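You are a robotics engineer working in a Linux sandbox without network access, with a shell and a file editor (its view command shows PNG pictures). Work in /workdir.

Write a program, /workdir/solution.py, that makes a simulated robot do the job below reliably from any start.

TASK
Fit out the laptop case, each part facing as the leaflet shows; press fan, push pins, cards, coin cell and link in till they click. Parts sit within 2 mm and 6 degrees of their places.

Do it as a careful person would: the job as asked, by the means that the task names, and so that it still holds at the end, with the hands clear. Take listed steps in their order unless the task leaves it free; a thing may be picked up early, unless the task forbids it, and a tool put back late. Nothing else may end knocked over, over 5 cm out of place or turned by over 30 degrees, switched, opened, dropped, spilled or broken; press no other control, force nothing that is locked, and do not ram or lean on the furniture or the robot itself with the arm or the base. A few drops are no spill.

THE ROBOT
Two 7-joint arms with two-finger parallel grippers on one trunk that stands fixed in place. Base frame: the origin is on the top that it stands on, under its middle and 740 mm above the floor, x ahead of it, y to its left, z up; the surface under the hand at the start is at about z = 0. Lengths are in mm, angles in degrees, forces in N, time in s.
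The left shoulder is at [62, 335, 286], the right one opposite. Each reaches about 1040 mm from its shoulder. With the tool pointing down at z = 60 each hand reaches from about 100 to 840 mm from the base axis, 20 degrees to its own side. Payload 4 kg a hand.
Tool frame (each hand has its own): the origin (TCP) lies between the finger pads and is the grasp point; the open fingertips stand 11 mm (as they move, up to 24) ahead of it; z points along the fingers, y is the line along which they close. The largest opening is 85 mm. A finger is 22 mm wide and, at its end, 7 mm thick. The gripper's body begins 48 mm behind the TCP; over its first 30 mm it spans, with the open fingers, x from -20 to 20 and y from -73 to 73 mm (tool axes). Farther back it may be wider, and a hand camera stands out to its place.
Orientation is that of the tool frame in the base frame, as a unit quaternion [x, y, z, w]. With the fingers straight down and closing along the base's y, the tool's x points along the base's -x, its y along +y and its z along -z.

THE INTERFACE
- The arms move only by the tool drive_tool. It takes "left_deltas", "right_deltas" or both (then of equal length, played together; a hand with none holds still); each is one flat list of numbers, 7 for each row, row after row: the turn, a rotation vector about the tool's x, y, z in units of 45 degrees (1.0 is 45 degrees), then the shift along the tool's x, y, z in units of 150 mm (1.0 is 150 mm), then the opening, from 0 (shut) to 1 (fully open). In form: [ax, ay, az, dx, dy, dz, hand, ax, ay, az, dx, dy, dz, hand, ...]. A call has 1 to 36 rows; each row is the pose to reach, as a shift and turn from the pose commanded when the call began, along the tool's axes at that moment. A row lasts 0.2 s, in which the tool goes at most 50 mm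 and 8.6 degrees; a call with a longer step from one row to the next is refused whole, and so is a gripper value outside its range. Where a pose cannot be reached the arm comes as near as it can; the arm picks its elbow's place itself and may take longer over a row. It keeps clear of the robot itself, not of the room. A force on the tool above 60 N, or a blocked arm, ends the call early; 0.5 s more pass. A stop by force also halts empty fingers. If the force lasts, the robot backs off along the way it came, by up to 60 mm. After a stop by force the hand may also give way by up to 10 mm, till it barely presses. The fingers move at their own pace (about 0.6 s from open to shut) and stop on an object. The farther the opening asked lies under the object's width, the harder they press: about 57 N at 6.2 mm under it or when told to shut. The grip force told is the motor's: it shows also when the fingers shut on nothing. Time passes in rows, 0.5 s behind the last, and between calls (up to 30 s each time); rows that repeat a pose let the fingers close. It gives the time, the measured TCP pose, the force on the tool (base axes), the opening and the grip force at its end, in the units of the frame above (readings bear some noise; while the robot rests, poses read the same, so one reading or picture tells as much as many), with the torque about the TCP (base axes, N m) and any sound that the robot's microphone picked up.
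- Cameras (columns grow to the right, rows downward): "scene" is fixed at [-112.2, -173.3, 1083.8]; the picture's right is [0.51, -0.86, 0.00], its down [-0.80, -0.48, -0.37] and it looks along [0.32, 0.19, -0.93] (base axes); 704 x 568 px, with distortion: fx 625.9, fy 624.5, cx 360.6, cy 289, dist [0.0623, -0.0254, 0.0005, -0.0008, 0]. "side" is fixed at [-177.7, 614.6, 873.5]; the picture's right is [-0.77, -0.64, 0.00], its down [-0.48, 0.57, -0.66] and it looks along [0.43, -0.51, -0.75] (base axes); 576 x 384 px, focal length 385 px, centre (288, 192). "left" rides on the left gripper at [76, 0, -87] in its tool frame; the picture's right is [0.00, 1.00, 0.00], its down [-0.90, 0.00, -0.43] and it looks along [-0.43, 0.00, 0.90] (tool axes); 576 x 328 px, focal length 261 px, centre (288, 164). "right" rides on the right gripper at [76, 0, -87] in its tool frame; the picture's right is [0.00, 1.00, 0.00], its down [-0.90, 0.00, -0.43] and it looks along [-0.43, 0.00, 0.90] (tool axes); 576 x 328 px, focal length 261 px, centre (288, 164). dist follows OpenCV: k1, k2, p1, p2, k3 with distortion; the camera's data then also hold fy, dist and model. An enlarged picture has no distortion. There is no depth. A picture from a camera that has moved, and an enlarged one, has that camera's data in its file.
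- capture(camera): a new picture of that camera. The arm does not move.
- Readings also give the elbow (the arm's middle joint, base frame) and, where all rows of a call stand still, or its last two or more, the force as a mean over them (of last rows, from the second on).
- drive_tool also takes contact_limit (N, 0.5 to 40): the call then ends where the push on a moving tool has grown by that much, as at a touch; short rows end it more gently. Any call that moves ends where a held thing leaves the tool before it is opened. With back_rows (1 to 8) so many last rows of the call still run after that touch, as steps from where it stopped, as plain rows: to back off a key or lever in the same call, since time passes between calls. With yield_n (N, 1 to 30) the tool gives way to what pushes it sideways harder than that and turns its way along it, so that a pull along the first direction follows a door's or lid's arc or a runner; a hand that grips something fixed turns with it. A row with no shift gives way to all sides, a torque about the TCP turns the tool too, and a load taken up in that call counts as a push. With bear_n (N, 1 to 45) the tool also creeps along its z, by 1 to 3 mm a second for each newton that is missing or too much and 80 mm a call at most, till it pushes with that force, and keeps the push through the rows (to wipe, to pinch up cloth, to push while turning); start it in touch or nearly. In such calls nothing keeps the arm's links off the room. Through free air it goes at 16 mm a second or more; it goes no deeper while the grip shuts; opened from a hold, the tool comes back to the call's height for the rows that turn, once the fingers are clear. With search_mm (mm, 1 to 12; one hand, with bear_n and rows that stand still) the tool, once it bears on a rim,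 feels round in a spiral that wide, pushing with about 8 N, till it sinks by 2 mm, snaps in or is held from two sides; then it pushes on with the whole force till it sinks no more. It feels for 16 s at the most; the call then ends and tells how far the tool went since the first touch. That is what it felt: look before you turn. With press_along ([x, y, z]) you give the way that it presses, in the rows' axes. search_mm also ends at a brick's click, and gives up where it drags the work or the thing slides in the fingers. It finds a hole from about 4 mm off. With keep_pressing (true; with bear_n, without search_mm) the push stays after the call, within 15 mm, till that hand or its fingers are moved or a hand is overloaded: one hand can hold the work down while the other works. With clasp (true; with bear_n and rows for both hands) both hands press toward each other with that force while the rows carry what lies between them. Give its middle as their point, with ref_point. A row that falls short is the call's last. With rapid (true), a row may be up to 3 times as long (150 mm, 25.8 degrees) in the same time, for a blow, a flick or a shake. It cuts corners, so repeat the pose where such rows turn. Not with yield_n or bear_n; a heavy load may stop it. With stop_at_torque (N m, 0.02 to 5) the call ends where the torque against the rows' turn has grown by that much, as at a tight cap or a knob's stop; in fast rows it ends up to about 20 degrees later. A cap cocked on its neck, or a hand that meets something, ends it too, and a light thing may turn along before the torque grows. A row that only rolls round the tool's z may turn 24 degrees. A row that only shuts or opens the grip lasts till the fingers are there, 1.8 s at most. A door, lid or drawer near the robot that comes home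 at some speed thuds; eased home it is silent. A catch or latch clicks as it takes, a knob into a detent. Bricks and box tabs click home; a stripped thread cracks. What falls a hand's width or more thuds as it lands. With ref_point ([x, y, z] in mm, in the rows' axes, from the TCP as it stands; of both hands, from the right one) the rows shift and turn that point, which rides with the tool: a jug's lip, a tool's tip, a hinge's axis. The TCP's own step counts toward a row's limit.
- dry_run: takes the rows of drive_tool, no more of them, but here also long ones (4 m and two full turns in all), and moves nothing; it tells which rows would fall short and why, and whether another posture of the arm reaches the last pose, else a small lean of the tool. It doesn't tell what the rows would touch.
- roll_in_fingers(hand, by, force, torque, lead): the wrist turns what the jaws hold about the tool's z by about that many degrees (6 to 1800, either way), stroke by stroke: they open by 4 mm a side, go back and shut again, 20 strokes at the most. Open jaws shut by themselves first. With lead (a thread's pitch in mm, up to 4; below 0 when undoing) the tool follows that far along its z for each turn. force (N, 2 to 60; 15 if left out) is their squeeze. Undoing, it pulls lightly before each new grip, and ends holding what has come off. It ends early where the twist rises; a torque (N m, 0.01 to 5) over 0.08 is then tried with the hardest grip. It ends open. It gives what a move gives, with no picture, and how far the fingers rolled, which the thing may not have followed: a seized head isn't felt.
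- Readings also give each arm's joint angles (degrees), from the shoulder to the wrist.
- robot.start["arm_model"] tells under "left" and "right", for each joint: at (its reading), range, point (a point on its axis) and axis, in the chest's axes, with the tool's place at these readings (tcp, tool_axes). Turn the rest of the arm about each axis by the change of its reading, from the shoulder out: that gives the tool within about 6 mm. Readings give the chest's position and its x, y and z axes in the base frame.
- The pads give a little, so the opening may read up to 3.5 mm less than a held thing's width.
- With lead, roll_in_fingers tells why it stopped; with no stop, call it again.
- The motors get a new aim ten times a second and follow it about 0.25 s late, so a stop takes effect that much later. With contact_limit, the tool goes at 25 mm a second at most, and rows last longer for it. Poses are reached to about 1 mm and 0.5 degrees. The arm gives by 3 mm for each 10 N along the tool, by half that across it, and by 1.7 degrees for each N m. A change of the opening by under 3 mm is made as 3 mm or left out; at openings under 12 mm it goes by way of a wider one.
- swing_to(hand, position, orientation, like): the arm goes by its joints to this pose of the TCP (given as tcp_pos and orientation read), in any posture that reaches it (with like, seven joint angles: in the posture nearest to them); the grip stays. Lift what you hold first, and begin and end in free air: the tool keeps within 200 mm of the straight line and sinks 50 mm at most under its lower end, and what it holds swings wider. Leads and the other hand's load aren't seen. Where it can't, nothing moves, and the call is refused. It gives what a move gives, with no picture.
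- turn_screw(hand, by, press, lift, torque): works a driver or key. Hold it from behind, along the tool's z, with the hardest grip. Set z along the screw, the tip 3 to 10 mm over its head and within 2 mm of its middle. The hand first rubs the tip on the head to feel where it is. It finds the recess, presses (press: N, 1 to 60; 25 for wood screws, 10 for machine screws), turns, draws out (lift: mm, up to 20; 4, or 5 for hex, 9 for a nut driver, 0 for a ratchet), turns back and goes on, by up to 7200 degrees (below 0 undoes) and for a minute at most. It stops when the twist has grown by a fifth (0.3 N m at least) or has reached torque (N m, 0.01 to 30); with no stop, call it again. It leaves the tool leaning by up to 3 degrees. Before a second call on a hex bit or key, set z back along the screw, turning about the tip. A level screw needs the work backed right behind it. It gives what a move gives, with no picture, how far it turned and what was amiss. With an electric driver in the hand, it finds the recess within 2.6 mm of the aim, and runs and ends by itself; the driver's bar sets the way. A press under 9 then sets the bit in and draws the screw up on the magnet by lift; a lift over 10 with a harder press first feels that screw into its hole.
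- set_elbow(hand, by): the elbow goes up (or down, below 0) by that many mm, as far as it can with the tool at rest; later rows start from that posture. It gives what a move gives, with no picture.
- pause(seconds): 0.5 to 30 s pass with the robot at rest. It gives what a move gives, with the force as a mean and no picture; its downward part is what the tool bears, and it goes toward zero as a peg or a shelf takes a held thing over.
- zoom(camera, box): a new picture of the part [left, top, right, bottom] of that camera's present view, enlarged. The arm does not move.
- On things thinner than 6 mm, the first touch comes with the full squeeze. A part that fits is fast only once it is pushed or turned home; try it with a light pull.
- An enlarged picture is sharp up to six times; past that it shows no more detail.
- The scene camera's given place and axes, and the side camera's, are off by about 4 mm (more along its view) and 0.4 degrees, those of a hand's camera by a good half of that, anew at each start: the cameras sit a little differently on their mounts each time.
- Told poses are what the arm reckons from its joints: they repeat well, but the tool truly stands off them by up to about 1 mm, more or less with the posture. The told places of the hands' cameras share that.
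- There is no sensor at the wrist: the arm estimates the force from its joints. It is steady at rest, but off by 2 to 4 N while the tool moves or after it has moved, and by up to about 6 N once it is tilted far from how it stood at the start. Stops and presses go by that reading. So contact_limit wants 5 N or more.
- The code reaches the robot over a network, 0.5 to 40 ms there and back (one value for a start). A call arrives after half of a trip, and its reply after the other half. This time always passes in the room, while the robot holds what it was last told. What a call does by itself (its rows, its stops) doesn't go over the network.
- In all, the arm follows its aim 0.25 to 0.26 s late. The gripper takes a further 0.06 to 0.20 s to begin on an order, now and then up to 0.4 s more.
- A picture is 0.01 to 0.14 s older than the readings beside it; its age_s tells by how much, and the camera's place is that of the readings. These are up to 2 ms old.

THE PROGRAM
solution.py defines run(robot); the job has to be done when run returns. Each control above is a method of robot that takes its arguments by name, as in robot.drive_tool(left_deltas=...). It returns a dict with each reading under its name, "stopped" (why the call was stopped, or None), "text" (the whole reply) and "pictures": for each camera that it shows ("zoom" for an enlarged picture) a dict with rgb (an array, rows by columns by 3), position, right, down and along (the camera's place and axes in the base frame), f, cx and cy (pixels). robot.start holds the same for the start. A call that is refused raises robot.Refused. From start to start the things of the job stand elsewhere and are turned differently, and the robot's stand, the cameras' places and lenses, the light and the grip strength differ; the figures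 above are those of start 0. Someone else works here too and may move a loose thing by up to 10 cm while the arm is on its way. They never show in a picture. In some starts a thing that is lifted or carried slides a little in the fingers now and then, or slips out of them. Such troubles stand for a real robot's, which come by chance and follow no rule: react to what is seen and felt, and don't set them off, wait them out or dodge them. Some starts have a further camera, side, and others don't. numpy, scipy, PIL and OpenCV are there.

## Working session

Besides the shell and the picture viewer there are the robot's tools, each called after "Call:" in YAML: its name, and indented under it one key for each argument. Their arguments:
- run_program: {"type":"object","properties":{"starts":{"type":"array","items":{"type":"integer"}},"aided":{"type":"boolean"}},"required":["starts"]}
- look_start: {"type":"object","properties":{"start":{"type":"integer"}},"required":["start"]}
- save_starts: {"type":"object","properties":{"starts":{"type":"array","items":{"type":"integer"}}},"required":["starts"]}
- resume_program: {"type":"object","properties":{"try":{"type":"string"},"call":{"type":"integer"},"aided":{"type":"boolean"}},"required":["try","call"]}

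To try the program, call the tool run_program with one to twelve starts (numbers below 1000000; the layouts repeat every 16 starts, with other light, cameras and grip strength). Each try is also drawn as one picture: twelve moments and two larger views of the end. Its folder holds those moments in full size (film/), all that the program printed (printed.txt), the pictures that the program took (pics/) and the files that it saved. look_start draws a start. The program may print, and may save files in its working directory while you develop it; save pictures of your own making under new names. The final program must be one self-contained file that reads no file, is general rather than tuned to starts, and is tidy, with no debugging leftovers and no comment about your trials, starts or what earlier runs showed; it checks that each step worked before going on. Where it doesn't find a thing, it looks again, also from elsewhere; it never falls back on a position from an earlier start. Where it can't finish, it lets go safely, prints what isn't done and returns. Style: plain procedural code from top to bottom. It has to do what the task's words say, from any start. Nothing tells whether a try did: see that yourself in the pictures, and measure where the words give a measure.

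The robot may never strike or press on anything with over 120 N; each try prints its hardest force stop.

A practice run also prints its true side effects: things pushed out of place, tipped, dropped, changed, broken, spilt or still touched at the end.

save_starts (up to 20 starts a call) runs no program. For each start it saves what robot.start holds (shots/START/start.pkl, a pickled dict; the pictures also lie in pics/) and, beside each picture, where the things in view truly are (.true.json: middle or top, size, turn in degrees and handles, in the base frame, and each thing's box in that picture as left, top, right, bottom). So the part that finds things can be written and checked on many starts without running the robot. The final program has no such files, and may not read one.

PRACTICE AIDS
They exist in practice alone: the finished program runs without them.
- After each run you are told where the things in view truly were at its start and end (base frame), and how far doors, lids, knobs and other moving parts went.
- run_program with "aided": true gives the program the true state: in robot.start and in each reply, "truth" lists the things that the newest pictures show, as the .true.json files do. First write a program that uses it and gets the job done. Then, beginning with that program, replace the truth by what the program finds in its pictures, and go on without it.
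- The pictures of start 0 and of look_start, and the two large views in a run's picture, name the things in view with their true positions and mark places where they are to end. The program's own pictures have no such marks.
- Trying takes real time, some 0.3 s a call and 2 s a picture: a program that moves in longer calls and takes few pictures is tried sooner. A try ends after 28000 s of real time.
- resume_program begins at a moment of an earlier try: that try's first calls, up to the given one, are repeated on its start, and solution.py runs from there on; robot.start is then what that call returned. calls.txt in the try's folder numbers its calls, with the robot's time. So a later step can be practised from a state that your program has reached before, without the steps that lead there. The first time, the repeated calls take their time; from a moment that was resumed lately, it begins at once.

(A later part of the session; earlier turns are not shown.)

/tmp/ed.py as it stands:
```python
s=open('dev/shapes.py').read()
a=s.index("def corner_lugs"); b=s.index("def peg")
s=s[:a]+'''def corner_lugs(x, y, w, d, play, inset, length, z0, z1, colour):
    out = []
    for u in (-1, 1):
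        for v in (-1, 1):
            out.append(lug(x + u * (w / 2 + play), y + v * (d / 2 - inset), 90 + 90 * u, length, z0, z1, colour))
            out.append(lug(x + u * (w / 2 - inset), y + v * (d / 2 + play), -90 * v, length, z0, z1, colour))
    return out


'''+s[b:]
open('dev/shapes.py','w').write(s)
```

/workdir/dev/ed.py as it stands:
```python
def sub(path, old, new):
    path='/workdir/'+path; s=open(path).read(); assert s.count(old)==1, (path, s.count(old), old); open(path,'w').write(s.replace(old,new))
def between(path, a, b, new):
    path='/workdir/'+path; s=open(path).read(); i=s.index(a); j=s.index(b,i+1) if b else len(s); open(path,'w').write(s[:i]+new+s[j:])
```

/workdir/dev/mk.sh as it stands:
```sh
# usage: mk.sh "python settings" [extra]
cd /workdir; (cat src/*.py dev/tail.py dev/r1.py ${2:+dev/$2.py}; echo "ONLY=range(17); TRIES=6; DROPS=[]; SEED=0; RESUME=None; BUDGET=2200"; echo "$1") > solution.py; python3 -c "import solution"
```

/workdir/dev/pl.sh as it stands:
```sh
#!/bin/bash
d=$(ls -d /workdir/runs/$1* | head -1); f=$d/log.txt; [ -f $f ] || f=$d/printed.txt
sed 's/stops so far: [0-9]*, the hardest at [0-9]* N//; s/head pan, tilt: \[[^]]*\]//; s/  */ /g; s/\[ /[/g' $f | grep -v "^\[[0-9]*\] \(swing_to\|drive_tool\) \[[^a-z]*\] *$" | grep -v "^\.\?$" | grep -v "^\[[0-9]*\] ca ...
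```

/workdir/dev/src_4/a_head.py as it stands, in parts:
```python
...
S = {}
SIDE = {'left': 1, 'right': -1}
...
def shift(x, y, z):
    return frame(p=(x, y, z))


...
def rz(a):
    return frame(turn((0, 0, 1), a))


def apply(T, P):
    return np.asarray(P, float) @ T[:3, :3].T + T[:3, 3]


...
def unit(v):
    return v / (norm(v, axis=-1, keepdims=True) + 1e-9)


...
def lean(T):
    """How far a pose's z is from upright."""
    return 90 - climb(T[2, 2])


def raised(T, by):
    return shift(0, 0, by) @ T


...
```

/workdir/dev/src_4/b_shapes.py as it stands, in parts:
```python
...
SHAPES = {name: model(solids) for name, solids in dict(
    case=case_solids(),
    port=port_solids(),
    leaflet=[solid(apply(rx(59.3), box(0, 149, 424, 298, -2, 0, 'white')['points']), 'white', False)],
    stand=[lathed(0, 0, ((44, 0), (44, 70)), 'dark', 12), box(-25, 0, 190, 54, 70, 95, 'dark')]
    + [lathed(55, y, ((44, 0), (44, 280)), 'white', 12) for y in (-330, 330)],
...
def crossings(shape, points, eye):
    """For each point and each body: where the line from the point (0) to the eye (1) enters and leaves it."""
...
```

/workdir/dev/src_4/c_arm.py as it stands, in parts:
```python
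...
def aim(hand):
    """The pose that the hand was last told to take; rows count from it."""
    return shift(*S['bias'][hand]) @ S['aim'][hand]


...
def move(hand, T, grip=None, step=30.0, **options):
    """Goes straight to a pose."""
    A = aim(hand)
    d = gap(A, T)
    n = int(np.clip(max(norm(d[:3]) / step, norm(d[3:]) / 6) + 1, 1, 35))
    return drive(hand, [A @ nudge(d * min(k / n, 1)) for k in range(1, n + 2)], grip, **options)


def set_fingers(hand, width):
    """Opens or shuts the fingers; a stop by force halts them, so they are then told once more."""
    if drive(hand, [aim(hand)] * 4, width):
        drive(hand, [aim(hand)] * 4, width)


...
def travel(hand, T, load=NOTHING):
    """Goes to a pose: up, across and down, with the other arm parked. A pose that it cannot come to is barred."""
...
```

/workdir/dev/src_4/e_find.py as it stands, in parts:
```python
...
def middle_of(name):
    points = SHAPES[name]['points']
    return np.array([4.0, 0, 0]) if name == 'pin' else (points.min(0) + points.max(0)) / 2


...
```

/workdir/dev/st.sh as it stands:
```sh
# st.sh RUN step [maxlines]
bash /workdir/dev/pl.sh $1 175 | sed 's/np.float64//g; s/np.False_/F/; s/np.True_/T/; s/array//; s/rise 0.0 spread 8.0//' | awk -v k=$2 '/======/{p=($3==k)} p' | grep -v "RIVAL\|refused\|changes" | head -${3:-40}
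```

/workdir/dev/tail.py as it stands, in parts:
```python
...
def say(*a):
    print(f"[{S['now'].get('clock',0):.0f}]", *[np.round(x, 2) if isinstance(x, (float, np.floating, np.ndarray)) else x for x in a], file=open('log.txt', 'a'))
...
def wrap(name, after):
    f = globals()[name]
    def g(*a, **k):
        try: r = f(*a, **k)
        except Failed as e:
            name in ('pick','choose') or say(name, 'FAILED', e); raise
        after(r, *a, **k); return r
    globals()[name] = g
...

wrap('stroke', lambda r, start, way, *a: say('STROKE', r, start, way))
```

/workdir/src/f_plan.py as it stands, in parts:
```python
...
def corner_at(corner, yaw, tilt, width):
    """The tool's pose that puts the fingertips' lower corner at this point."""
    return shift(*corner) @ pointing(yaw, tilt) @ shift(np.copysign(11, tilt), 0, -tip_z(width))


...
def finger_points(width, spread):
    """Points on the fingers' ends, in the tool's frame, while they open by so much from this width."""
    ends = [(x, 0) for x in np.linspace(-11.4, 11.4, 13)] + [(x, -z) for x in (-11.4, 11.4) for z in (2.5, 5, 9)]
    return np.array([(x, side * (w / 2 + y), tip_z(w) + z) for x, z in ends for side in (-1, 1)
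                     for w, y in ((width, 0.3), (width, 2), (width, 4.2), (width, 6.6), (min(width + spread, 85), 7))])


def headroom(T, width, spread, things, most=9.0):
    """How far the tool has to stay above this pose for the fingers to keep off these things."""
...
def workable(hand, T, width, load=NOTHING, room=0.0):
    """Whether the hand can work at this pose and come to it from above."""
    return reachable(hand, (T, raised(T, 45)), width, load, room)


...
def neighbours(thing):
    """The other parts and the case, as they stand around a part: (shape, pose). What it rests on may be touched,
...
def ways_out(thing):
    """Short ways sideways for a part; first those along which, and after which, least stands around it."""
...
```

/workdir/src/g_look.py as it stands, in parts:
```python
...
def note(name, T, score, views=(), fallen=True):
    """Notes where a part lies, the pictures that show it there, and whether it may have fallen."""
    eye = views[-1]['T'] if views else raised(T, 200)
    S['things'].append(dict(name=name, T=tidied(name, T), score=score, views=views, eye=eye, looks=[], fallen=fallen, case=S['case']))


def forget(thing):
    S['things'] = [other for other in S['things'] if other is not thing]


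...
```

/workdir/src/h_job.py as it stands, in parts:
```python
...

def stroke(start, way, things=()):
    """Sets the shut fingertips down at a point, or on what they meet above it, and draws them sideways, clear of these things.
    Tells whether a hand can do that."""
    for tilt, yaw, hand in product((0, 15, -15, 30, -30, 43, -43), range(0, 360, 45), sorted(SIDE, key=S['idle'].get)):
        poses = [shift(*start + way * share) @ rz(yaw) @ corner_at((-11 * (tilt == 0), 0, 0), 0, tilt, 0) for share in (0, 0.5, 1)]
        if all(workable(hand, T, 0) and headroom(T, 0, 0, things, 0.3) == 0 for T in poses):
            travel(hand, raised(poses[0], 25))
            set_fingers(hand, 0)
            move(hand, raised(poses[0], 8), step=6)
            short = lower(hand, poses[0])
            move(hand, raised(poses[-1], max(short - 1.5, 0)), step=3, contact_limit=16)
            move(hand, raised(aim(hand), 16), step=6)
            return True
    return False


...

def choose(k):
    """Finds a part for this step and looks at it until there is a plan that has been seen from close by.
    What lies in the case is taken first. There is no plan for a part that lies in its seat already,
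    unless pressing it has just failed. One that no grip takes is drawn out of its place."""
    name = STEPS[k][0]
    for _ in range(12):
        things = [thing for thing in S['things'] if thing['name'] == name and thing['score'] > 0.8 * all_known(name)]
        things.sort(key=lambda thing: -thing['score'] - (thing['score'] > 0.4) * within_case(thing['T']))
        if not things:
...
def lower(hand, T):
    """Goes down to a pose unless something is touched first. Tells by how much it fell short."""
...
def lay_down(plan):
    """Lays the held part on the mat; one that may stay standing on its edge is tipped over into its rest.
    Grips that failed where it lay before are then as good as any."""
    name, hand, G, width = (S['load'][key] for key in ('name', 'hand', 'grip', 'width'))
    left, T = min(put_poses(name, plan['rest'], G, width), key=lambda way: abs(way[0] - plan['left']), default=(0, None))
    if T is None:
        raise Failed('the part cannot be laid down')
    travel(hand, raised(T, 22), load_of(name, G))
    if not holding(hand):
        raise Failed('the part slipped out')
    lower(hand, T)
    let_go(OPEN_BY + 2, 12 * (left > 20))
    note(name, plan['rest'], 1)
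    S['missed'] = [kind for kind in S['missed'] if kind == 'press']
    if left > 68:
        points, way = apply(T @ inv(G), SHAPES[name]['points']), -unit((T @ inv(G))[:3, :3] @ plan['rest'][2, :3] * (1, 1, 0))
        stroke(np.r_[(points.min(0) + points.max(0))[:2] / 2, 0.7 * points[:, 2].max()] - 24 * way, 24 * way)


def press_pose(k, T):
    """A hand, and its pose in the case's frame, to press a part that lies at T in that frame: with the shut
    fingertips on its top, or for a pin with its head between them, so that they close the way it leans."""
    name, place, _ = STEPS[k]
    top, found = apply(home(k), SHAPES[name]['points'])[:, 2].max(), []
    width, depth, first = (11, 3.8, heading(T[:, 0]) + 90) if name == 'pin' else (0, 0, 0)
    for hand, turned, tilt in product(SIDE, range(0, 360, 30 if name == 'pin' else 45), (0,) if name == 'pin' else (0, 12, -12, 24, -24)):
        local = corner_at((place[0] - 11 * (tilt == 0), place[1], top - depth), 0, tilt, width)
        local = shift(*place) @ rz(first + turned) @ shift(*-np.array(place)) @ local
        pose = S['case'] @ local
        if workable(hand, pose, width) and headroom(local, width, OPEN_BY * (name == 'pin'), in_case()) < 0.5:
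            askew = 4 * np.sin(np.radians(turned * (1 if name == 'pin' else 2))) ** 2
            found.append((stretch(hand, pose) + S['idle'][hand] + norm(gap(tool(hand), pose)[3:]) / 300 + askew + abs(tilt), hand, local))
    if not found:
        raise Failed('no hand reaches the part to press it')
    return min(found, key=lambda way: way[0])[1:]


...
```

```bash
cd /workdir; for r in 218 211 222; do echo "== $r"; bash dev/pl.sh 044_start$r 175 | sed 's/np.float64//g; s/np.False_/F/; s/np.True_/T/; s/array//; s/rise 0.0 spread 8.0//' | grep "======\|GAVE\|STROKE\|DROP\|Error\|failed:" | grep -v "practice\|time is up" | cut -c1-110 | awk '{printf "%s | ", $0} END{print ""}' | sed 's/| \[\([0-9]*\)\] ======/\n[\1] =/g' | cut -c1-700; done
```

```text
== 218
[146] ====== 2 hinge | [221] failed: the grip did not take | [322] DROP flipped 
[547] = 3 hinge | [553] failed: there is no second view | [553] failed: there is no second view 
[604] = 4 port | [647] failed: stopped on the way 
[687] = 7 sink | [729] failed: stopped on the way 
[766] = 8 pin | [806] DROP at 124 96 0 | [853] failed: the grip did not take | [914] failed: the grip did not take 
[1022] = 9 pin | [1099] DROP at 148 92 45 
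[1307] = 12 coin | [1323] DROP cannot flip 
[1417] = 14 link | [1426] DROP cannot flip 
[1508] = 15 radio | [1537] failed: the grip did not take | [1581] failed: the grip did not take | [1597] failed: the grip did not take | [1630] STROKE True [300.5 -199.72 15.71] [-10.23 0. 0. ] | [1658] failed: the grip did not take | [1718] failed: stopped on the way | [1795] DROP flipped | [1883] failed: stopped on the way | [1982] STROKE True [74.9 -88.3 21.91] [24. -0. -0.] 
[2154] = 16 battery | [2196] DROP at -148 148 0 | [2221] failed: there is no second view | 
== 211
[137] ====== 2 hinge | [201] failed: the grip did not take | [222] failed: the grip did not take | [315] STROKE True [45.32 -118.59 28.22] [24. -0. -0.] | [315] DROP flipped | [477] STROKE True [138.4 -222.56 28.59] [24. -0. -0.] | [690] STROKE True [68.48 -118.59 28.42] [24. 0. -0.] 
[733] = 3 hinge | [1263] failed: the part was not lifted | [1352] STROKE True [66.4 -198.56 28.59] [24. -0. -0.] | [1352] GAVE UP 3 
[1352] = 4 port 
[1403] = 7 sink | [1426] failed: the part was not lifted 
[1470] = 8 pin | [1497] DROP at 124 96 0 | [1560] STROKE True [382.41 -121.83 23.99] [-10.23 0. 0. ] | [1590] STROKE True [382.25 -122.4 23.18] [-10.23 0. 0. ] 
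[1702] = 9 pin | [1802] DROP at 148 92 45 
[1926] = 12 coin | [1978] failed: there is no clear way | [2045] DROP cannot flip | [2045] failed: there is no second view | [2110] failed: the grip did not take | [2111] failed: there is no second view | [2294] failed: the grip did not take | [2887] failed: no coin was found within reach | [2887] GAVE UP 12 
[2887] = 14 link | [3008] STROKE True [129.42 -487.15 30.22] [16.97 16.97 -0. ] | [3008] DROP flipped | [3121] STROKE True [68.36 -122.58 30.22] [24. -0. -0.] | [3146] failed: stopped on the way 
[3307] = 15 radio | [3332] failed: the grip did not take | [3599] failed: no radio was found within reach | [3734] STROKE True [589.99 -254.94 24.26] [0. -24. -0.] | [3734] DROP flipped | [3836] STROKE True [83.87 -72.46 20.98] [16.97 -16.97 -0. ] 
[3887] = 16 battery | [3920] DROP at -148 148 0 | [4019] failed: stopped on the way 
[4134] = 2 hinge 
[4144] = 3 hinge | [4158] failed: the part is not home | [4158] GAVE UP 3 
[4158] = 12 coin | [4171] failed: the part is not home | [4171] GAVE UP 12 | 
== 222
[136] ====== 2 hinge | [231] DROP flipped 
[296] = 3 hinge | [447] STROKE True [70.22 82.43 28.42] [24. 0. -0.] 
[480] = 4 port 
[531] = 7 sink 
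[590] = 8 pin | [677] failed: stopped on the way | [761] STROKE True [298.85 102.63 23.79] [-18.41 0. 0. ] | [816] STROKE True [298.81 102.47 23.46] [-18.41 0. 0. ] | [859] failed: the grip did not take | [888] failed: the grip did not take 
[1015] = 9 pin | [1080] DROP at 148 92 45 | [1142] STROKE True [376.69 50.8 21.25] [-8.86 5.11 0. ] | [1186] STROKE True [374.45 52.09 21.05] [-8.86 5.11 0. ] | [1230] STROKE True [375.6 50.56 21.06] [-8.86 5.11 0. ] | [1253] STROKE False [374.45 51.87 20.78] [-5.11 8.86 0. ] | [1274] STROKE True [374.45 51.87 20.78] [-8.86 5.11 0. ] | [1274] failed: no pin was found within reach | [1491] failed: no pin was found within reach | [1660] failed: there is no second view | [1660] GAVE UP 9 
[1660] = 12 coin | [1722] STROKE False [77.54 6.44 21.02] [24. -0. -0.] | [1722] DROP flipped | [2280] failed: there is no clear way | [2280] GAVE UP 12 
[2280] = 14 link | [2280] failed: there is no clear way | [2301] DROP cannot flip 
[2372] = 15 radio | [2379] DROP cannot flip 
[2438] = 16 battery | [2468] DROP at -148 148 0 
[2605] = 3 hinge 
[2617] = 9 pin | [2628] failed: the part is not home | [2628] GAVE UP 9 
[2628] = 12 coin | [2650] failed: the part is not home | [2650] GAVE UP 12 | 
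```

```bash
cd /workdir; bash dev/st.sh 044_start211 2 60 | grep -v "lower short\|picked\|seek\|inhand\|case " | cut -c1-135 | sed -n 6,30p; echo; bash dev/st.sh 044_start211 3 60 | grep -v "lower short\|picked\|inhand\|case " | cut -c1-135 | head -24
```

```text
[213] locate 4 hinge 0.7 [228.1 306.9 14.3] yaw -93 lean 2.6 moved 4 TRUE(232,308,18 yaw -94 tilt 0 z[13, 22])
[213] PLAN left tilt 45 cost 27.13 (2, 1, F)  ('stage', ([86., -123.]), 63)
[219] drive_tool [236.53 277.91 40. ] [-0.8, 1.4, 0.7] stopped in row 4 (left hand): the held thing left the tool; the commanded pose i
[222] pick failed grip 6.87 (2.4, 1.9, 0.1, [-0.7, 1.4, 0.7])
[222] failed: the grip did not take
[234] locate 6 hinge 0.11 [226.2 333.7 4. ] yaw -93 lean 13.5 moved 26 TRUE(286,311,18 yaw -91 tilt 0 z[13, 22])
[252] locate 9 hinge 0.68 [282.4 311.3 13.6] yaw -91 lean 2.6 moved 4 TRUE(286,311,18 yaw -91 tilt 0 z[13, 22])
[264] locate 11 hinge 0.7 [282.6 311. 14. ] yaw -91 lean 1.9 moved 0 TRUE(286,311,18 yaw -91 tilt 0 z[13, 22])
[264] PLAN left tilt 45 cost 29.5 (6, 0, F)  ('stage', ([86., -123.]), 69)
[315] STROKE True [45.32 -118.59 28.22] [24. -0. -0.]
[315] DROP flipped
[340] failed: practice flip
[365] locate 14 hinge 0.65 [171.3 291.2 9.3] yaw 102 lean 175.6 moved 3 TRUE(175,292,5 yaw 101 tilt 179 z[0, 9])
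[400] locate 16 hinge 0.57 [171.1 290.8 9.8] yaw 102 lean 178.4 moved 0 TRUE(175,292,5 yaw 101 tilt 179 z[0, 9])
[400] PLAN left tilt 36 cost 50.74 (6, 0, F)  ('stage', ([182., -219.]), 78)
[477] STROKE True [138.4 -222.56 28.59] [24. -0. -0.]
[500] locate 18 hinge 0.33 [144.8 -228.6 -0.1] yaw 74 lean 36.0 moved 38 TRUE(133,-216,5 yaw -24 tilt 179 z[0, 9])
[553] locate 21 hinge 0.55 [134.8 -212.7 10. ] yaw -24 lean 174.9 moved 1 TRUE(133,-216,5 yaw -24 tilt 179 z[0, 9])
[607] locate 23 hinge 0.53 [136.1 -213.8 9.7] yaw -24 lean 178.3 moved 2 TRUE(133,-216,5 yaw -24 tilt 179 z[0, 9])
[607] PLAN left tilt 36 cost 45.64 (6, -1, F) rise 1.43 spread 8.0 ('stage', ([110., -123.]), 72)
[690] STROKE True [68.48 -118.59 28.42] [24. 0. -0.]
[699] locate 25 hinge 0.77 [95.6 -124.5 10.8] yaw 4 lean 2.3 moved 14 TRUE(95,-120,14 yaw 4 tilt 1 z[9, 19])
[705] locate 27 hinge 0.81 [95.3 -124.5 10.6] yaw 4 lean 1.5 moved 0 TRUE(95,-120,14 yaw 4 tilt 1 z[9, 19])
[705] PLAN left tilt 8 cost 1.47 (0, 0)  
[733] CHECK 32 [0.38 0.56 1.61] [0.83 0.75] TRUE(376,122,16 yaw -90 tilt 0 z[11, 20])

[733] ====== 3 hinge
[824] seek hinge 0.48(495,-246,-0)
[824] seek hinge 0.48(495,-246,-0) 0.91(383,119,5) 0.58(518,-317,6) 0.58(83,-128,10) 0.53(447,270,19)
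[870] locate 34 hinge 0.7 [371.5 121. 10.4] yaw -90 lean 3.4 moved 12 TRUE(376,122,16 yaw -90 tilt 0 z[11, 20])
[870] failed impossible
[877] seek hinge
[902] seek hinge 0.56(359,271,6) 0.45(358,249,16) 0.41(351,-240,22) 0.39(404,-234,31)
[932] locate 39 hinge 0.44 [357.3 273. -3.9] yaw -2 lean 88.7 moved 3 TRUE(376,122,16 yaw -90 tilt 0 z[11, 20])
[970] locate 41 hinge 0.4 [365. 253.3 0.4] yaw -1 lean 0.6 moved 9 TRUE(376,122,16 yaw -90 tilt 0 z[11, 20])
[1007] locate 43 hinge 0.37 [346.8 -249.2 1.6] yaw 5 lean 10.6 moved 10 TRUE(84,-120,5 yaw 172 tilt 179 z[0, 9])
[1071] locate 45 hinge 0.4 [404.4 -250. 6.7] yaw 3 lean 1.8 moved 16 TRUE(84,-120,5 yaw 172 tilt 179 z[0, 9])
[1180] seek hinge 0.52(29,-166,-0)
[1180] seek hinge 0.52(29,-166,-0) 0.80(83,-126,13) 0.53(391,120,5) 0.76(286,-287,9) 0.62(477,315,9)
[1227] locate 47 hinge 0.54 [85.1 -125.4 10.2] yaw 173 lean 176.4 moved 2 TRUE(84,-120,5 yaw 172 tilt 179 z[0, 9])
[1227] PLAN left tilt 36 cost 47.17 (6, 1, F) rise 1.43 spread 8.0 ('stage', ([110., -195.]), 72)
[1263] drive_tool [109.53 -125.09 35.16] [-1.7, -1.2, 1.1] stopped in row 2 (left hand): the held thing left the tool; the commanded po
[1263] pick failed grip 18.65 (14.1, 18.4, 29.8, [-1.1, 1.3, 3.3])
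[1263] failed: the part was not lifted
[1272] locate 49 hinge 0.61 [79.5 -131.5 9.8] yaw 168 lean 177.4 moved 7 TRUE(79,-127,5 yaw 167 tilt 179 z[0, 9])
[1272] PLAN left tilt 36 cost 50.72 (6, 0, F)  ('stage', ([110., -195.]), 78)
[1352] STROKE True [66.4 -198.56 28.59] [24. -0. -0.]
[1352] failed: step time is up
[1352] failed: step time is up
[1352] failed: step time is up
```

```bash
cd /workdir; bash dev/st.sh 044_start211 12 70 | grep -v "lower short\|picked\|inhand\|case " | cut -c1-135 | head -36; echo; bash dev/st.sh 044_start222 12 60 | grep -v "lower short\|picked\|inhand\|case " | cut -c1-135 | head -16;  echo; bash dev/st.sh 044_start222 9 60 | grep -v "picked\|inhand\|case " | cut -c1-135 | sed -n 9,26p
```

```text
[1926] ====== 12 coin
[1948] locate 112 coin 0.93 [372.6 -449. 13.3] yaw -88 lean 0.6 moved 2 TRUE(372,-448,15 yaw -87 tilt 0 z[13, 16])
[1948] PLAN left tilt 36 cost 44.41 (7, 0, F)  ('stage', ([158., -267.]), 84)
[1978] stroke FAILED there is no clear way
[1978] failed: there is no clear way
[1993] locate 114 coin 0.16 [149.1 -275.7 10.8] yaw 135 lean 89.9 moved 13 TRUE(150,-274,10 yaw -45 tilt 90 z[-4, 24])
[2029] seek coin 0.63(637,-611,15)
[2038] seek coin 0.63(637,-611,15) 0.37(373,-446,21)
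[2045] seek coin 0.63(637,-611,15) 0.37(373,-446,21) 0.64(70,-199,-1) 0.52(49,-188,8)
[2045] DROP cannot flip
[2045] two_views FAILED there is no second view
[2045] failed: there is no second view
[2084] locate 119 coin 0.5 [65.4 -201.2 10.7] yaw -99 lean 120.9 moved 5 TRUE(150,-274,10 yaw -45 tilt 90 z[-4, 24])
[2084] PLAN left tilt 15 cost 21.12 (7, 0, F)  ('stage', ([110., -123.]), 46)
[2110] pick failed grip 19.74 (15.2, 15.1, 0.3, [-3.5, -0.6, 4.0])
[2110] failed: the grip did not take
[2111] two_views FAILED there is no second view
[2111] failed: there is no second view
[2137] locate 121 coin 0.37 [640.3 -616.7 19.7] yaw 77 lean 20.3 moved 7 TRUE(150,-274,10 yaw -45 tilt 90 z[-4, 24])
[2170] locate 123 coin 0.53 [71.6 -190. 7.5] yaw 153 lean 69.2 moved 22 TRUE(150,-274,10 yaw -45 tilt 90 z[-4, 24])
[2193] locate 125 coin 0.47 [72.4 -188.2 13. ] yaw -3 lean 74.2 moved 2 TRUE(150,-274,10 yaw -45 tilt 90 z[-4, 24])
[2232] locate 127 coin 0.4 [64.9 -201.6 9.4] yaw -29 lean 110.1 moved 15 TRUE(150,-274,10 yaw -45 tilt 90 z[-4, 24])
[2268] locate 129 coin 0.47 [66.4 -199.5 7.8] yaw 1 lean 56.1 moved 3 TRUE(150,-274,10 yaw -45 tilt 90 z[-4, 24])
[2268] PLAN left tilt 15 cost 21.86 (7, 0, F)  ('stage', ([110., -123.]), 35)
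[2294] pick failed grip 19.74 (15.2, 15.1, 0.5, [-1.2, 0.0, 5.7])
[2294] failed: the grip did not take
[2317] locate 131 coin 0.33 [373. -441.2 1.5] yaw 9 lean 45.0 moved 4 TRUE(150,-274,10 yaw -45 tilt 90 z[-4, 24])
[2406] seek coin 0.47(639,-609,15) 0.58(50,-188,-1) 0.42(255,-447,0)
[2406] seek coin 0.47(639,-609,15) 0.58(50,-188,-1) 0.42(255,-447,0) 0.92(279,60,20) 0.70(293,-82,20) 0.69(441,353,3) 0.66(375,107,20)
[2433] locate 133 coin 0.63 [280.7 62.9 15.5] yaw 73 lean 175.4 moved 3 TRUE(150,-274,10 yaw -45 tilt 90 z[-4, 24])
[2433] failed impossible
[2453] seek coin 0.70(293,-82,20) 0.69(441,353,3) 0.66(375,107,20) 0.56(334,79,21)
[2478] locate 137 coin 0.48 [293.1 -81.3 20.4] yaw -47 lean 155.5 moved 1 TRUE(150,-274,10 yaw -45 tilt 90 z[-4, 24])
[2511] seek coin 0.69(441,353,3) 0.66(375,107,20) 0.53(376,121,20) 0.34(333,84,21)
[2539] locate 141 coin 0.51 [377.3 107.8 14.8] yaw -156 lean 39.9 moved 2 TRUE(150,-274,10 yaw -45 tilt 90 z[-4, 24])
[2572] locate 144 coin 0.56 [385.9 111.9 21.1] yaw -92 lean 95.1 moved 9 TRUE(150,-274,10 yaw -45 tilt 90 z[-4, 24])

[1660] ====== 12 coin
[1690] locate 150 coin 0.91 [312.8 -185.4 14.4] yaw -90 lean 1.1 moved 1 TRUE(312,-185,15 yaw -91 tilt 0 z[13, 16])
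[1696] locate 152 coin 0.92 [312.3 -185.7 14. ] yaw -91 lean 0.3 moved 1 TRUE(312,-185,15 yaw -91 tilt 0 z[13, 16])
[1696] PLAN right tilt 36 cost 44.28 (7, 0, F)  ('stage', ([112., 6.]), 84)
[1722] STROKE False [77.54 6.44 21.02] [24. -0. -0.]
[1722] DROP flipped
[1746] seek coin 0.67(636,-410,15)
[1761] seek coin 0.67(636,-410,15)
[1771] seek coin 0.67(636,-410,15)
[1774] seek coin 0.67(636,-410,15) 0.73(241,-10,21)
[1774] failed: practice flip
[1785] locate 158 coin 0.79 [234.1 -17. 14.9] yaw 100 lean 52.4 moved 10 TRUE(100,7,10 yaw -90 tilt 90 z[-4, 24])
[1785] failed impossible
[1822] seek coin 0.67(636,-410,15) 0.36(316,-185,7) 0.36(281,-46,8)
[1842] seek coin 0.67(636,-410,15) 0.36(316,-185,7) 0.36(281,-46,8)
[1845] seek coin 0.67(636,-410,15) 0.36(316,-185,7) 0.36(281,-46,8) 0.38(243,456,16)

[1114] locate 89 pin 0.93 [374. 48. 17.4] yaw 45 lean 0.3 moved 1 TRUE(375,49,16 yaw -45 tilt 90 z[9, 24])
[1121] locate 92 pin 0.91 [373.9 47.9 17.3] yaw 45 lean 0.3 moved 0 TRUE(375,49,16 yaw -45 tilt 90 z[9, 24])
[1139] lower short 0.12 lat [-0.15 -0.26] F [0.7, -1.2, 1.7] False
[1142] STROKE True [376.69 50.8 21.25] [-8.86 5.11 0. ]
[1157] locate 95 pin 0.92 [371.6 49.3 17.1] yaw 46 lean 0.3 moved 5 TRUE(373,51,16 yaw -44 tilt 90 z[10, 23])
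[1165] locate 98 pin 0.89 [371.7 49.2 17.1] yaw 46 lean 0.1 moved 0 TRUE(373,51,16 yaw -44 tilt 90 z[10, 23])
[1183] lower short 0.4 lat [0.02 -0.03] F [-0.8, -0.9, 2.4] False
[1186] STROKE True [374.45 52.09 21.05] [-8.86 5.11 0. ]
[1201] locate 101 pin 0.96 [372.7 47.8 17.6] yaw 44 lean 0.2 moved 9 TRUE(374,49,17 yaw -46 tilt 90 z[9, 24])
[1209] locate 104 pin 0.94 [372.7 47.8 17.1] yaw 44 lean 0.3 moved 0 TRUE(374,49,17 yaw -46 tilt 90 z[9, 24])
[1228] lower short 0.0 lat [-0.02 -0.13] F [0.6, -0.9, 3.4] False
[1230] STROKE True [375.6 50.56 21.06] [-8.86 5.11 0. ]
[1245] locate 107 pin 0.94 [371.7 49. 17.5] yaw 44 lean 0.3 moved 6 TRUE(373,50,16 yaw -46 tilt 90 z[10, 23])
[1253] locate 110 pin 0.89 [371.6 49.1 16.8] yaw 44 lean 0.1 moved 0 TRUE(373,50,16 yaw -46 tilt 90 z[10, 23])
[1253] STROKE False [374.45 51.87 20.78] [-5.11 8.86 0. ]
[1272] lower short 0.66 lat [0.24 -0.34] F [-0.2, -0.3, 1.7] False
[1274] STROKE True [374.45 51.87 20.78] [-8.86 5.11 0. ]
[1274] failed: no pin was found within reach
```

```bash
cd /workdir; cat > /tmp/e3.py <<'E'
exec(open('/workdir/dev/ed.py').read())
H='src/h_job.py'
between(H,'def stroke(','def choose(k)','''def stroke(hand, T, way):
    """Sets the shut fingertips down at a pose, or on what they meet above it, and draws them sideways."""
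    set_fingers(hand, 0)
    move(hand, raised(T, 12), step=10)
    short = lower(hand, T)
    move(hand, shift(*way) @ raised(T, max(short - 1.5, 0)), step=3, contact_limit=16)
    move(hand, raised(aim(hand), 16), step=6)


def draw_out(thing):
    """Bears lightly on a part that the fingers cannot take where it lies, and draws it to where there is more room.
    Tells whether a hand can do that."""
    name, T = thing['name'], thing['T']
    enter, leave = crossings(SHAPES[name], middle_of(name)[None], middle_of(name) + 100 * T[2, :3])
    top = apply(T, middle_of(name)) + (0, 0, 100 * leave[enter < leave].max(initial=0))
    S['drawn'] += 1
    for way, tilt, yaw, hand in product(ways_out(thing)[:6], (0, 15, -15, 30, -30, 43, -43), range(0, 360, 45), SIDE):
        poses = [shift(*top + way * share) @ rz(yaw) @ corner_at((-11 * (tilt == 0), 0, 0), 0, tilt, 0) for share in (0, 0.5, 1)]
        if all(workable(hand, pose, 0) and headroom(pose, 0, 0, neighbours(thing), 0.3) == 0 for pose in poses):
            travel(hand, raised(poses[0], 25))
            stroke(hand, raised(poses[0], -2), way)
            forget(thing)
            note(name, shift(*way * 0.7) @ T, 1)
            S['missed'] = [kind for kind in S['missed'] if kind == 'press']
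            return True
    return False


def tip_over(hand, points, way):
    """Reaches over a part that stands on its edge with its corners at these points, and draws its top this way."""
    top, tips = points[points[:, 2].argmax()], apply(aim(hand), finger_points(0, 0))
    start = shift(*top - 18 * way - (0, 0, 5) - tips[tips[:, 2] < tips[:, 2].min() + 0.5].mean(0)) @ aim(hand)
    move(hand, raised(aim(hand), max(top[2] + 7 - tips[:, 2].min(), 0)), step=8)
    stroke(hand, start, 30 * way)


''')
between(H,"    if left > 68:\n","\n\ndef press_pose",'''    if left > 68:
        tip_over(hand, apply(T @ inv(G), SHAPES[name]['points']), -unit((T @ inv(G))[:3, :3] @ plan['rest'][2, :3] * (1, 1, 0)))
''')
s=open('/workdir/dev/tail.py').read()
s=s.replace("wrap('stroke', lambda r, start, way, *a: say('STROKE', r, start, way))","wrap('stroke', lambda r, hand, T, way: say('STROKE', hand, T[:3,3], way, round(180-lean(T))))")
open('/workdir/dev/tail.py','w').write(s)
E
python3 /tmp/e3.py; sed -n '/^def lay_down/,/^def press_pose/p' src/h_job.py; bash dev/mk.sh "TRIES=14; BUDGET=1500; STEPTIME=420; ONLY=[12]; FLIP={12:rx(180)}; astray=lambda: []" r2
```

```text
def lay_down(plan):
    """Lays the held part on the mat; one that may stay standing on its edge is tipped over into its rest.
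    Grips that failed where it lay before are then as good as any."""
    name, hand, G, width = (S['load'][key] for key in ('name', 'hand', 'grip', 'width'))
    left, T = min(put_poses(name, plan['rest'], G, width), key=lambda way: abs(way[0] - plan['left']), default=(0, None))
    if T is None:
        raise Failed('the part cannot be laid down')
    travel(hand, raised(T, 22), load_of(name, G))
    if not holding(hand):
        raise Failed('the part slipped out')
    lower(hand, T)
    let_go(OPEN_BY + 2, 12 * (left > 20))
    note(name, plan['rest'], 1)
    S['missed'] = [kind for kind in S['missed'] if kind == 'press']
    if left > 68:
        tip_over(hand, apply(T @ inv(G), SHAPES[name]['points']), -unit((T @ inv(G))[:3, :3] @ plan['rest'][2, :3] * (1, 1, 0)))


def press_pose(k, T):
```

```bash
cd /workdir; cat > /tmp/e4.py <<'E'
exec(open('/workdir/dev/ed.py').read())
H='src/h_job.py'
sub(H,'''    top, tips = points[points[:, 2].argmax()], apply(aim(hand), finger_points(0, 0))
    start = shift(*top - 18 * way - (0, 0, 5) - tips[tips[:, 2] < tips[:, 2].min() + 0.5].mean(0)) @ aim(hand)
    move(hand, raised(aim(hand), max(top[2] + 7 - tips[:, 2].min(), 0)), step=8)
''','''    tips = apply(aim(hand), finger_points(0, 0))
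    top, tip = points[points[:, 2] > points[:, 2].max() - 1.5].mean(0), tips[tips[:, 2] < tips[:, 2].min() + 0.5].mean(0)
    start = shift(*top - 18 * way - (0, 0, 5) - tip) @ aim(hand)
    move(hand, raised(aim(hand), max(top[2] + 8 - tip[2], 0)), step=8)
''')
E
python3 /tmp/e4.py; bash dev/mk.sh "TRIES=14; BUDGET=1300; STEPTIME=480; ONLY=[12]; FLIP={12:rx(180)}; astray=lambda: []" r2
```

```text
(no output)
```

Call:
run_program:
  starts: [211,222]
  aided: true

```text
start 211: the program ran to its end; ended at 245 s after 115 calls; force stops 0; side effects: none; picture: runs/045_start211/film.png
truly, at the start (base frame, mm): blue touchpad board middle [484.0, -294.0, 15.0], turned -87.0 degrees; long battery pack middle [456.0, 366.0, 16.0], turned -91.0 degrees; laptop speaker middle [261.0, 462.0, 18.0], turned -91.0 degrees; lid hinge middle [286.0, 311.0, 18.0], turned -91.0 degrees; laptop speaker middle [260.0, 406.0, 18.0], turned -91.0 degrees; lid hinge middle [232.0, 312.0, 18.0], turned -91.0 degrees; copper heat sink middle [30.0, 149.0, 6.0], turned 99.0 degrees; green port board middle [467.0, -429.0, 17.0], turned -87.0 degrees; cooling fan middle [367.0, 292.0, 18.0], turned -91.0 degrees; push pin middle [438.0, -189.0, 6.0], turned 107.0 degrees; push pin middle [271.0, -531.0, 6.0], turned -57.0 degrees; green memory module middle [414.0, -290.0, 15.0], turned -87.0 degrees; green memory module middle [351.0, -293.0, 15.0], turned 93.0 degrees; red storage card middle [289.0, -301.0, 15.0], turned -87.0 degrees; coin cell middle [372.0, -448.0, 15.0], turned -87.0 degrees; radio card middle [369.0, -386.0, 15.0], turned -87.0 degrees
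truly, at the end (base frame, mm): blue touchpad board middle [484.0, -294.0, 15.0], turned -87.0 degrees; long battery pack middle [456.0, 366.0, 16.0], turned -91.0 degrees; laptop speaker middle [261.0, 462.0, 18.0], turned -91.0 degrees; lid hinge middle [286.0, 311.0, 18.0], turned -91.0 degrees; laptop speaker middle [260.0, 406.0, 18.0], turned -91.0 degrees; lid hinge middle [232.0, 312.0, 18.0], turned -91.0 degrees; copper heat sink middle [30.0, 149.0, 6.0], turned 99.0 degrees; green port board middle [467.0, -429.0, 17.0], turned -87.0 degrees; cooling fan middle [367.0, 292.0, 18.0], turned -91.0 degrees; push pin middle [438.0, -189.0, 6.0], turned 107.0 degrees; push pin middle [271.0, -531.0, 6.0], turned -57.0 degrees; green memory module middle [414.0, -290.0, 15.0], turned -87.0 degrees; green memory module middle [351.0, -293.0, 15.0], turned 93.0 degrees; red storage card middle [289.0, -301.0, 15.0], turned -87.0 degrees; coin cell middle [279.0, 62.0, 17.0], turned -90.0 degrees; radio card middle [369.0, -386.0, 15.0], turned -87.0 degrees
not sure: part 7, the fan, shows in its place, but no click was heard
not sure: part 9, the pin, shows in its place, but no click was heard
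not sure: part 10, the pin, shows in its place, but no click was heard
not sure: part 11, the memory, shows in its place, but no click was heard
not sure: part 12, the memory, shows in its place, but no click was heard
not sure: part 14, the storage, shows in its place, but no click was heard
not sure: part 15, the link, shows in its place, but no click was heard
not sure: part 16, the radio, shows in its place, but no click was heard

start 222: the program ran to its end; ended at 872 s after 331 calls; force stops 0; side effects: none; picture: runs/045_start222/film.png
truly, at the start (base frame, mm): blue touchpad board middle [433.0, -39.0, 15.0], turned -91.0 degrees; long battery pack middle [391.0, 574.0, 16.0], turned -78.0 degrees; laptop speaker middle [180.0, 622.0, 18.0], turned -78.0 degrees; lid hinge middle [239.0, 482.0, 18.0], turned -78.0 degrees; laptop speaker middle [192.0, 568.0, 18.0], turned -78.0 degrees; lid hinge middle [186.0, 470.0, 18.0], turned -78.0 degrees; copper heat sink middle [296.0, 598.0, 16.0], turned -78.0 degrees; green port board middle [408.0, -173.0, 17.0], turned -91.0 degrees; cooling fan middle [321.0, 481.0, 18.0], turned -78.0 degrees; push pin middle [210.0, -193.0, 12.0], turned -117.0 degrees; push pin middle [125.0, -37.0, 6.0], turned 20.0 degrees; green memory module middle [364.0, -30.0, 15.0], turned -91.0 degrees; green memory module middle [300.0, -29.0, 15.0], turned 89.0 degrees; red storage card middle [238.0, -35.0, 15.0], turned -91.0 degrees; coin cell middle [312.0, -185.0, 15.0], turned -91.0 degrees; radio card middle [313.0, -123.0, 15.0], turned -91.0 degrees
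truly, at the end (base frame, mm): blue touchpad board middle [433.0, -39.0, 15.0], turned -91.0 degrees; long battery pack middle [391.0, 574.0, 16.0], turned -78.0 degrees; laptop speaker middle [180.0, 622.0, 18.0], turned -78.0 degrees; lid hinge middle [239.0, 482.0, 18.0], turned -78.0 degrees; laptop speaker middle [192.0, 568.0, 18.0], turned -78.0 degrees; lid hinge middle [186.0, 470.0, 18.0], turned -78.0 degrees; copper heat sink middle [296.0, 598.0, 16.0], turned -78.0 degrees; green port board middle [408.0, -173.0, 17.0], turned -91.0 degrees; cooling fan middle [321.0, 481.0, 18.0], turned -78.0 degrees; push pin middle [211.0, -194.0, 12.0], turned -27.0 degrees; push pin middle [125.0, -37.0, 6.0], turned 20.0 degrees; green memory module middle [364.0, -30.0, 15.0], turned -91.0 degrees; green memory module middle [300.0, -29.0, 15.0], turned 89.0 degrees; red storage card middle [238.0, -35.0, 15.0], turned -91.0 degrees; coin cell middle [102.0, 173.0, 10.0], turned -89.0 degrees; radio card middle [313.0, -123.0, 15.0], turned -91.0 degrees
not sure: part 7, the fan, shows in its place, but no click was heard
not sure: part 9, the pin, shows in its place, but no click was heard
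not sure: part 10, the pin, shows in its place, but no click was heard
not sure: part 11, the memory, shows in its place, but no click was heard
not sure: part 12, the memory, shows in its place, but no click was heard
not sure: part 13, the coin, shows in its place, but no click was heard
not sure: part 14, the storage, shows in its place, but no click was heard
not sure: part 15, the link, shows in its place, but no click was heard
not sure: part 16, the radio, shows in its place, but no click was heard
```

```bash
cd /workdir; bash dev/st.sh 045_start222 12 70 | grep -v "inhand\|case " | cut -c1-145 | head -32; bash dev/st.sh 045_start211 12 70 | grep -v "inhand\|case " | cut -c1-145 | head -8
```

```text
[136] ====== 12 coin
[185] locate 2 coin 0.9 [312.4 -185.5 14.1] yaw -91 lean 0.2 moved 1 TRUE(312,-185,15 yaw -91 tilt 0 z[13, 16])
[194] locate 4 coin 0.94 [312.8 -186.2 14.2] yaw -91 lean 0.2 moved 0 TRUE(312,-185,15 yaw -91 tilt 0 z[13, 16])
[194] PLAN right tilt 36 cost 44.7 (7, 0, F)  ('stage', ([88., 103.]), 84)
[199] lower short -0.62 lat [0.01 -0.4 ] F [-0.9, -0.7, -0.4] False
[202] picked 20.1 24.5
[204] swing_to [319.36 -174.41 59.65] [0.1, -1.1, -0.4] stopped (right hand): the held thing left the tool; the commanded pose is now the measure
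[204] failed: stopped on the way
[217] seek coin 0.77(319,-177,7) 0.60(437,-192,21) 0.56(435,-166,4)
[244] locate 7 coin 0.89 [317.1 -178.3 11.8] yaw 27 lean 38.7 moved 2 TRUE(316,-177,13 yaw -52 tilt 40 z[3, 23])
[254] locate 9 coin 0.9 [316.5 -178.9 13.2] yaw -53 lean 40.0 moved 1 TRUE(316,-177,13 yaw -52 tilt 40 z[3, 23])
[254] PLAN left tilt 28 cost 17.29 (7, 0, F) rise 1.97 spread 8.0 ('stage', ([88., 103.]), 54)
[260] lower short -0.22 lat [0.4 -0.35] F [-1.2, 1.2, 3.1] False
[263] picked 19.2 24.1
[283] lower short 0.87 lat [-0.23 -0.22] F [-1.3, -2.2, 3.9] False
[287] DROP flipped
[298] seek coin 0.77(89,108,20)
[298] failed: practice flip
[324] locate 12 coin 0.76 [89.8 106.3 5.2] yaw -43 lean 171.8 moved 2 TRUE(89,107,2 yaw 5 tilt 180 z[0, 3])
[342] locate 14 coin 0.68 [89.9 106.6 5.8] yaw 49 lean 171.0 moved 1 TRUE(89,107,2 yaw 5 tilt 180 z[0, 3])
[342] PLAN right tilt 36 cost 56.37 (7, 0, F) rise 1.23 spread 8.0 ('stage', ([112., 175.]), 84)
[346] lower short 0.49 lat [0.2 0.46] F [0.0, 0.3, 4.9] False
[349] picked 20.1 28.2
[365] lower short 0.24 lat [0.55 -0.16] F [1.6, 0.4, 2.5] False
[376] lower short -0.61 lat [0.56 -0.16] F [0.4, 1.4, 2.9] False
[380] STROKE right [99.75 174.53 45.29] [30. -0. -0.] 60
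[395] locate 16 coin 0.24 [103.3 172.1 10.8] yaw -89 lean 89.2 moved 9 TRUE(102,173,10 yaw -89 tilt 90 z[-2, 22])
[422] seek coin
[445] seek coin
[462] seek coin 0.78(189,458,4) 0.55(240,-18,7)
[480] locate 21 coin 0.53 [194.3 462.3 14. ] yaw -75 lean 57.9 moved 7 TRUE(102,173,10 yaw -89 tilt 90 z[-2, 22])
[480] failed impossible
[137] ====== 12 coin
[173] DROP cannot flip
[195] locate 2 coin 0.92 [371.3 -448.8 14.4] yaw 92 lean 1.4 moved 2 TRUE(372,-448,15 yaw -87 tilt 0 z[13, 16])
[195] PLAN right tilt 0 cost 1.31 (1, 0)  
[199] lower short -0.04 lat [-0.24 0.26] F [1.7, -0.1, 2.3] False
[202] picked 19.9 16.3
[212] lower short -0.26 lat [0.14 0.13] F [-0.7, 1.1, 1.5] False
[220] CHECK 7 [0.38 1.55 2.17] [0.93 0.89] TRUE(279,62,18 yaw -90 tilt 0 z[17, 20])
```

```bash
cd /workdir && wc -l src/*.py && grep -n "def tip_over" -A45 src/*.py
```

```text
   101 src/a_head.py
   208 src/b_shapes.py
   344 src/c_arm.py
   146 src/d_see.py
   278 src/e_find.py
   365 src/f_plan.py
   361 src/g_look.py
   360 src/h_job.py
    76 src/i_run.py
  2239 total
src/h_job.py:58:def tip_over(hand, points, way):
src/h_job.py-59-    """Reaches over a part that stands on its edge with its corners at these points, and draws its top this way."""
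src/h_job.py-60-    tips = apply(aim(hand), finger_points(0, 0))
src/h_job.py-61-    top, tip = points[points[:, 2] > points[:, 2].max() - 1.5].mean(0), tips[tips[:, 2] < tips[:, 2].min() + 0.5].mean(0)
src/h_job.py-62-    start = shift(*top - 18 * way - (0, 0, 5) - tip) @ aim(hand)
src/h_job.py-63-    move(hand, raised(aim(hand), max(top[2] + 8 - tip[2], 0)), step=8)
src/h_job.py-64-    stroke(hand, start, 30 * way)
src/h_job.py-65-
src/h_job.py-66-
src/h_job.py-67-def choose(k):
src/h_job.py-68-    """Finds a part for this step and looks at it until there is a plan that has been seen from close by.
src/h_job.py-69-    What lies in the case is taken first. There is no plan for a part that lies in its seat already,
src/h_job.py-70-    unless pressing it has just failed. One that no grip takes is drawn out of its place."""
src/h_job.py-71-    name = STEPS[k][0]
src/h_job.py-72-    for _ in range(12):
src/h_job.py-73-        things = [thing for thing in S['things'] if thing['name'] == name and thing['score'] > 0.8 * all_known(name)]
src/h_job.py-74-        things.sort(key=lambda thing: -thing['score'] - (thing['score'] > 0.4) * within_case(thing['T']))
src/h_job.py-75-        if not things:
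src/h_job.py-76-            views = survey(40)
src/h_job.py-77-            for lost in (False, True):
src/h_job.py-78-                seek(name, views, lost)
src/h_job.py-79-            continue
src/h_job.py-80-        thing, plan = things[0], plan_for(k, things[0])
src/h_job.py-81-        if thing['looks'] and in_seat(k, inv(thing['case']) @ thing['T']) and not (plan and S['missed'][-1:] == ['press']):
src/h_job.py-82-            return thing, None
src/h_job.py-83-        stuck = sum(kind != 'press' for kind in S['missed']) > 2 if plan else len(thing['looks']) > 1
src/h_job.py-84-        if stuck and thing['looks'] and thing['score'] > 1.68 and S['drawn'] < 4 and draw_out(thing):
src/h_job.py-85-            continue
src/h_job.py-86-        if plan:
src/h_job.py-87-            hand, pose = plan['hand'], thing['T'] @ plan['grip']
src/h_job.py-88-            if looked_from(thing, hand, pose) and reachable(hand, (aim(hand), pose), plan['width']):
src/h_job.py-89-                return thing, plan
src/h_job.py-90-            examine(thing, hand, pose, plan['width'])
src/h_job.py-91-        elif len(thing['looks']) < 2 and above(thing['T'][:3, 3]):
src/h_job.py-92-            examine(thing, *above(thing['T'][:3, 3]), 40)
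src/h_job.py-93-        else:
src/h_job.py-94-            doubt(thing)
src/h_job.py-95-    raise Failed(f'no {name} was found within reach')
src/h_job.py-96-
src/h_job.py-97-
src/h_job.py-98-def lower(hand, T):
src/h_job.py-99-    """Goes down to a pose unless something is touched first. Tells by how much it fell short."""
src/h_job.py-100-    before = force(hand)[2]
src/h_job.py-101-    for limit in (7, 8.5, 10):
src/h_job.py-102-        if not move(hand, T, step=2.5, contact_limit=limit) or force(hand)[2] - before > 3 or tool(hand)[2, 3] < T[2, 3] + 0.5:
src/h_job.py-103-            break
```

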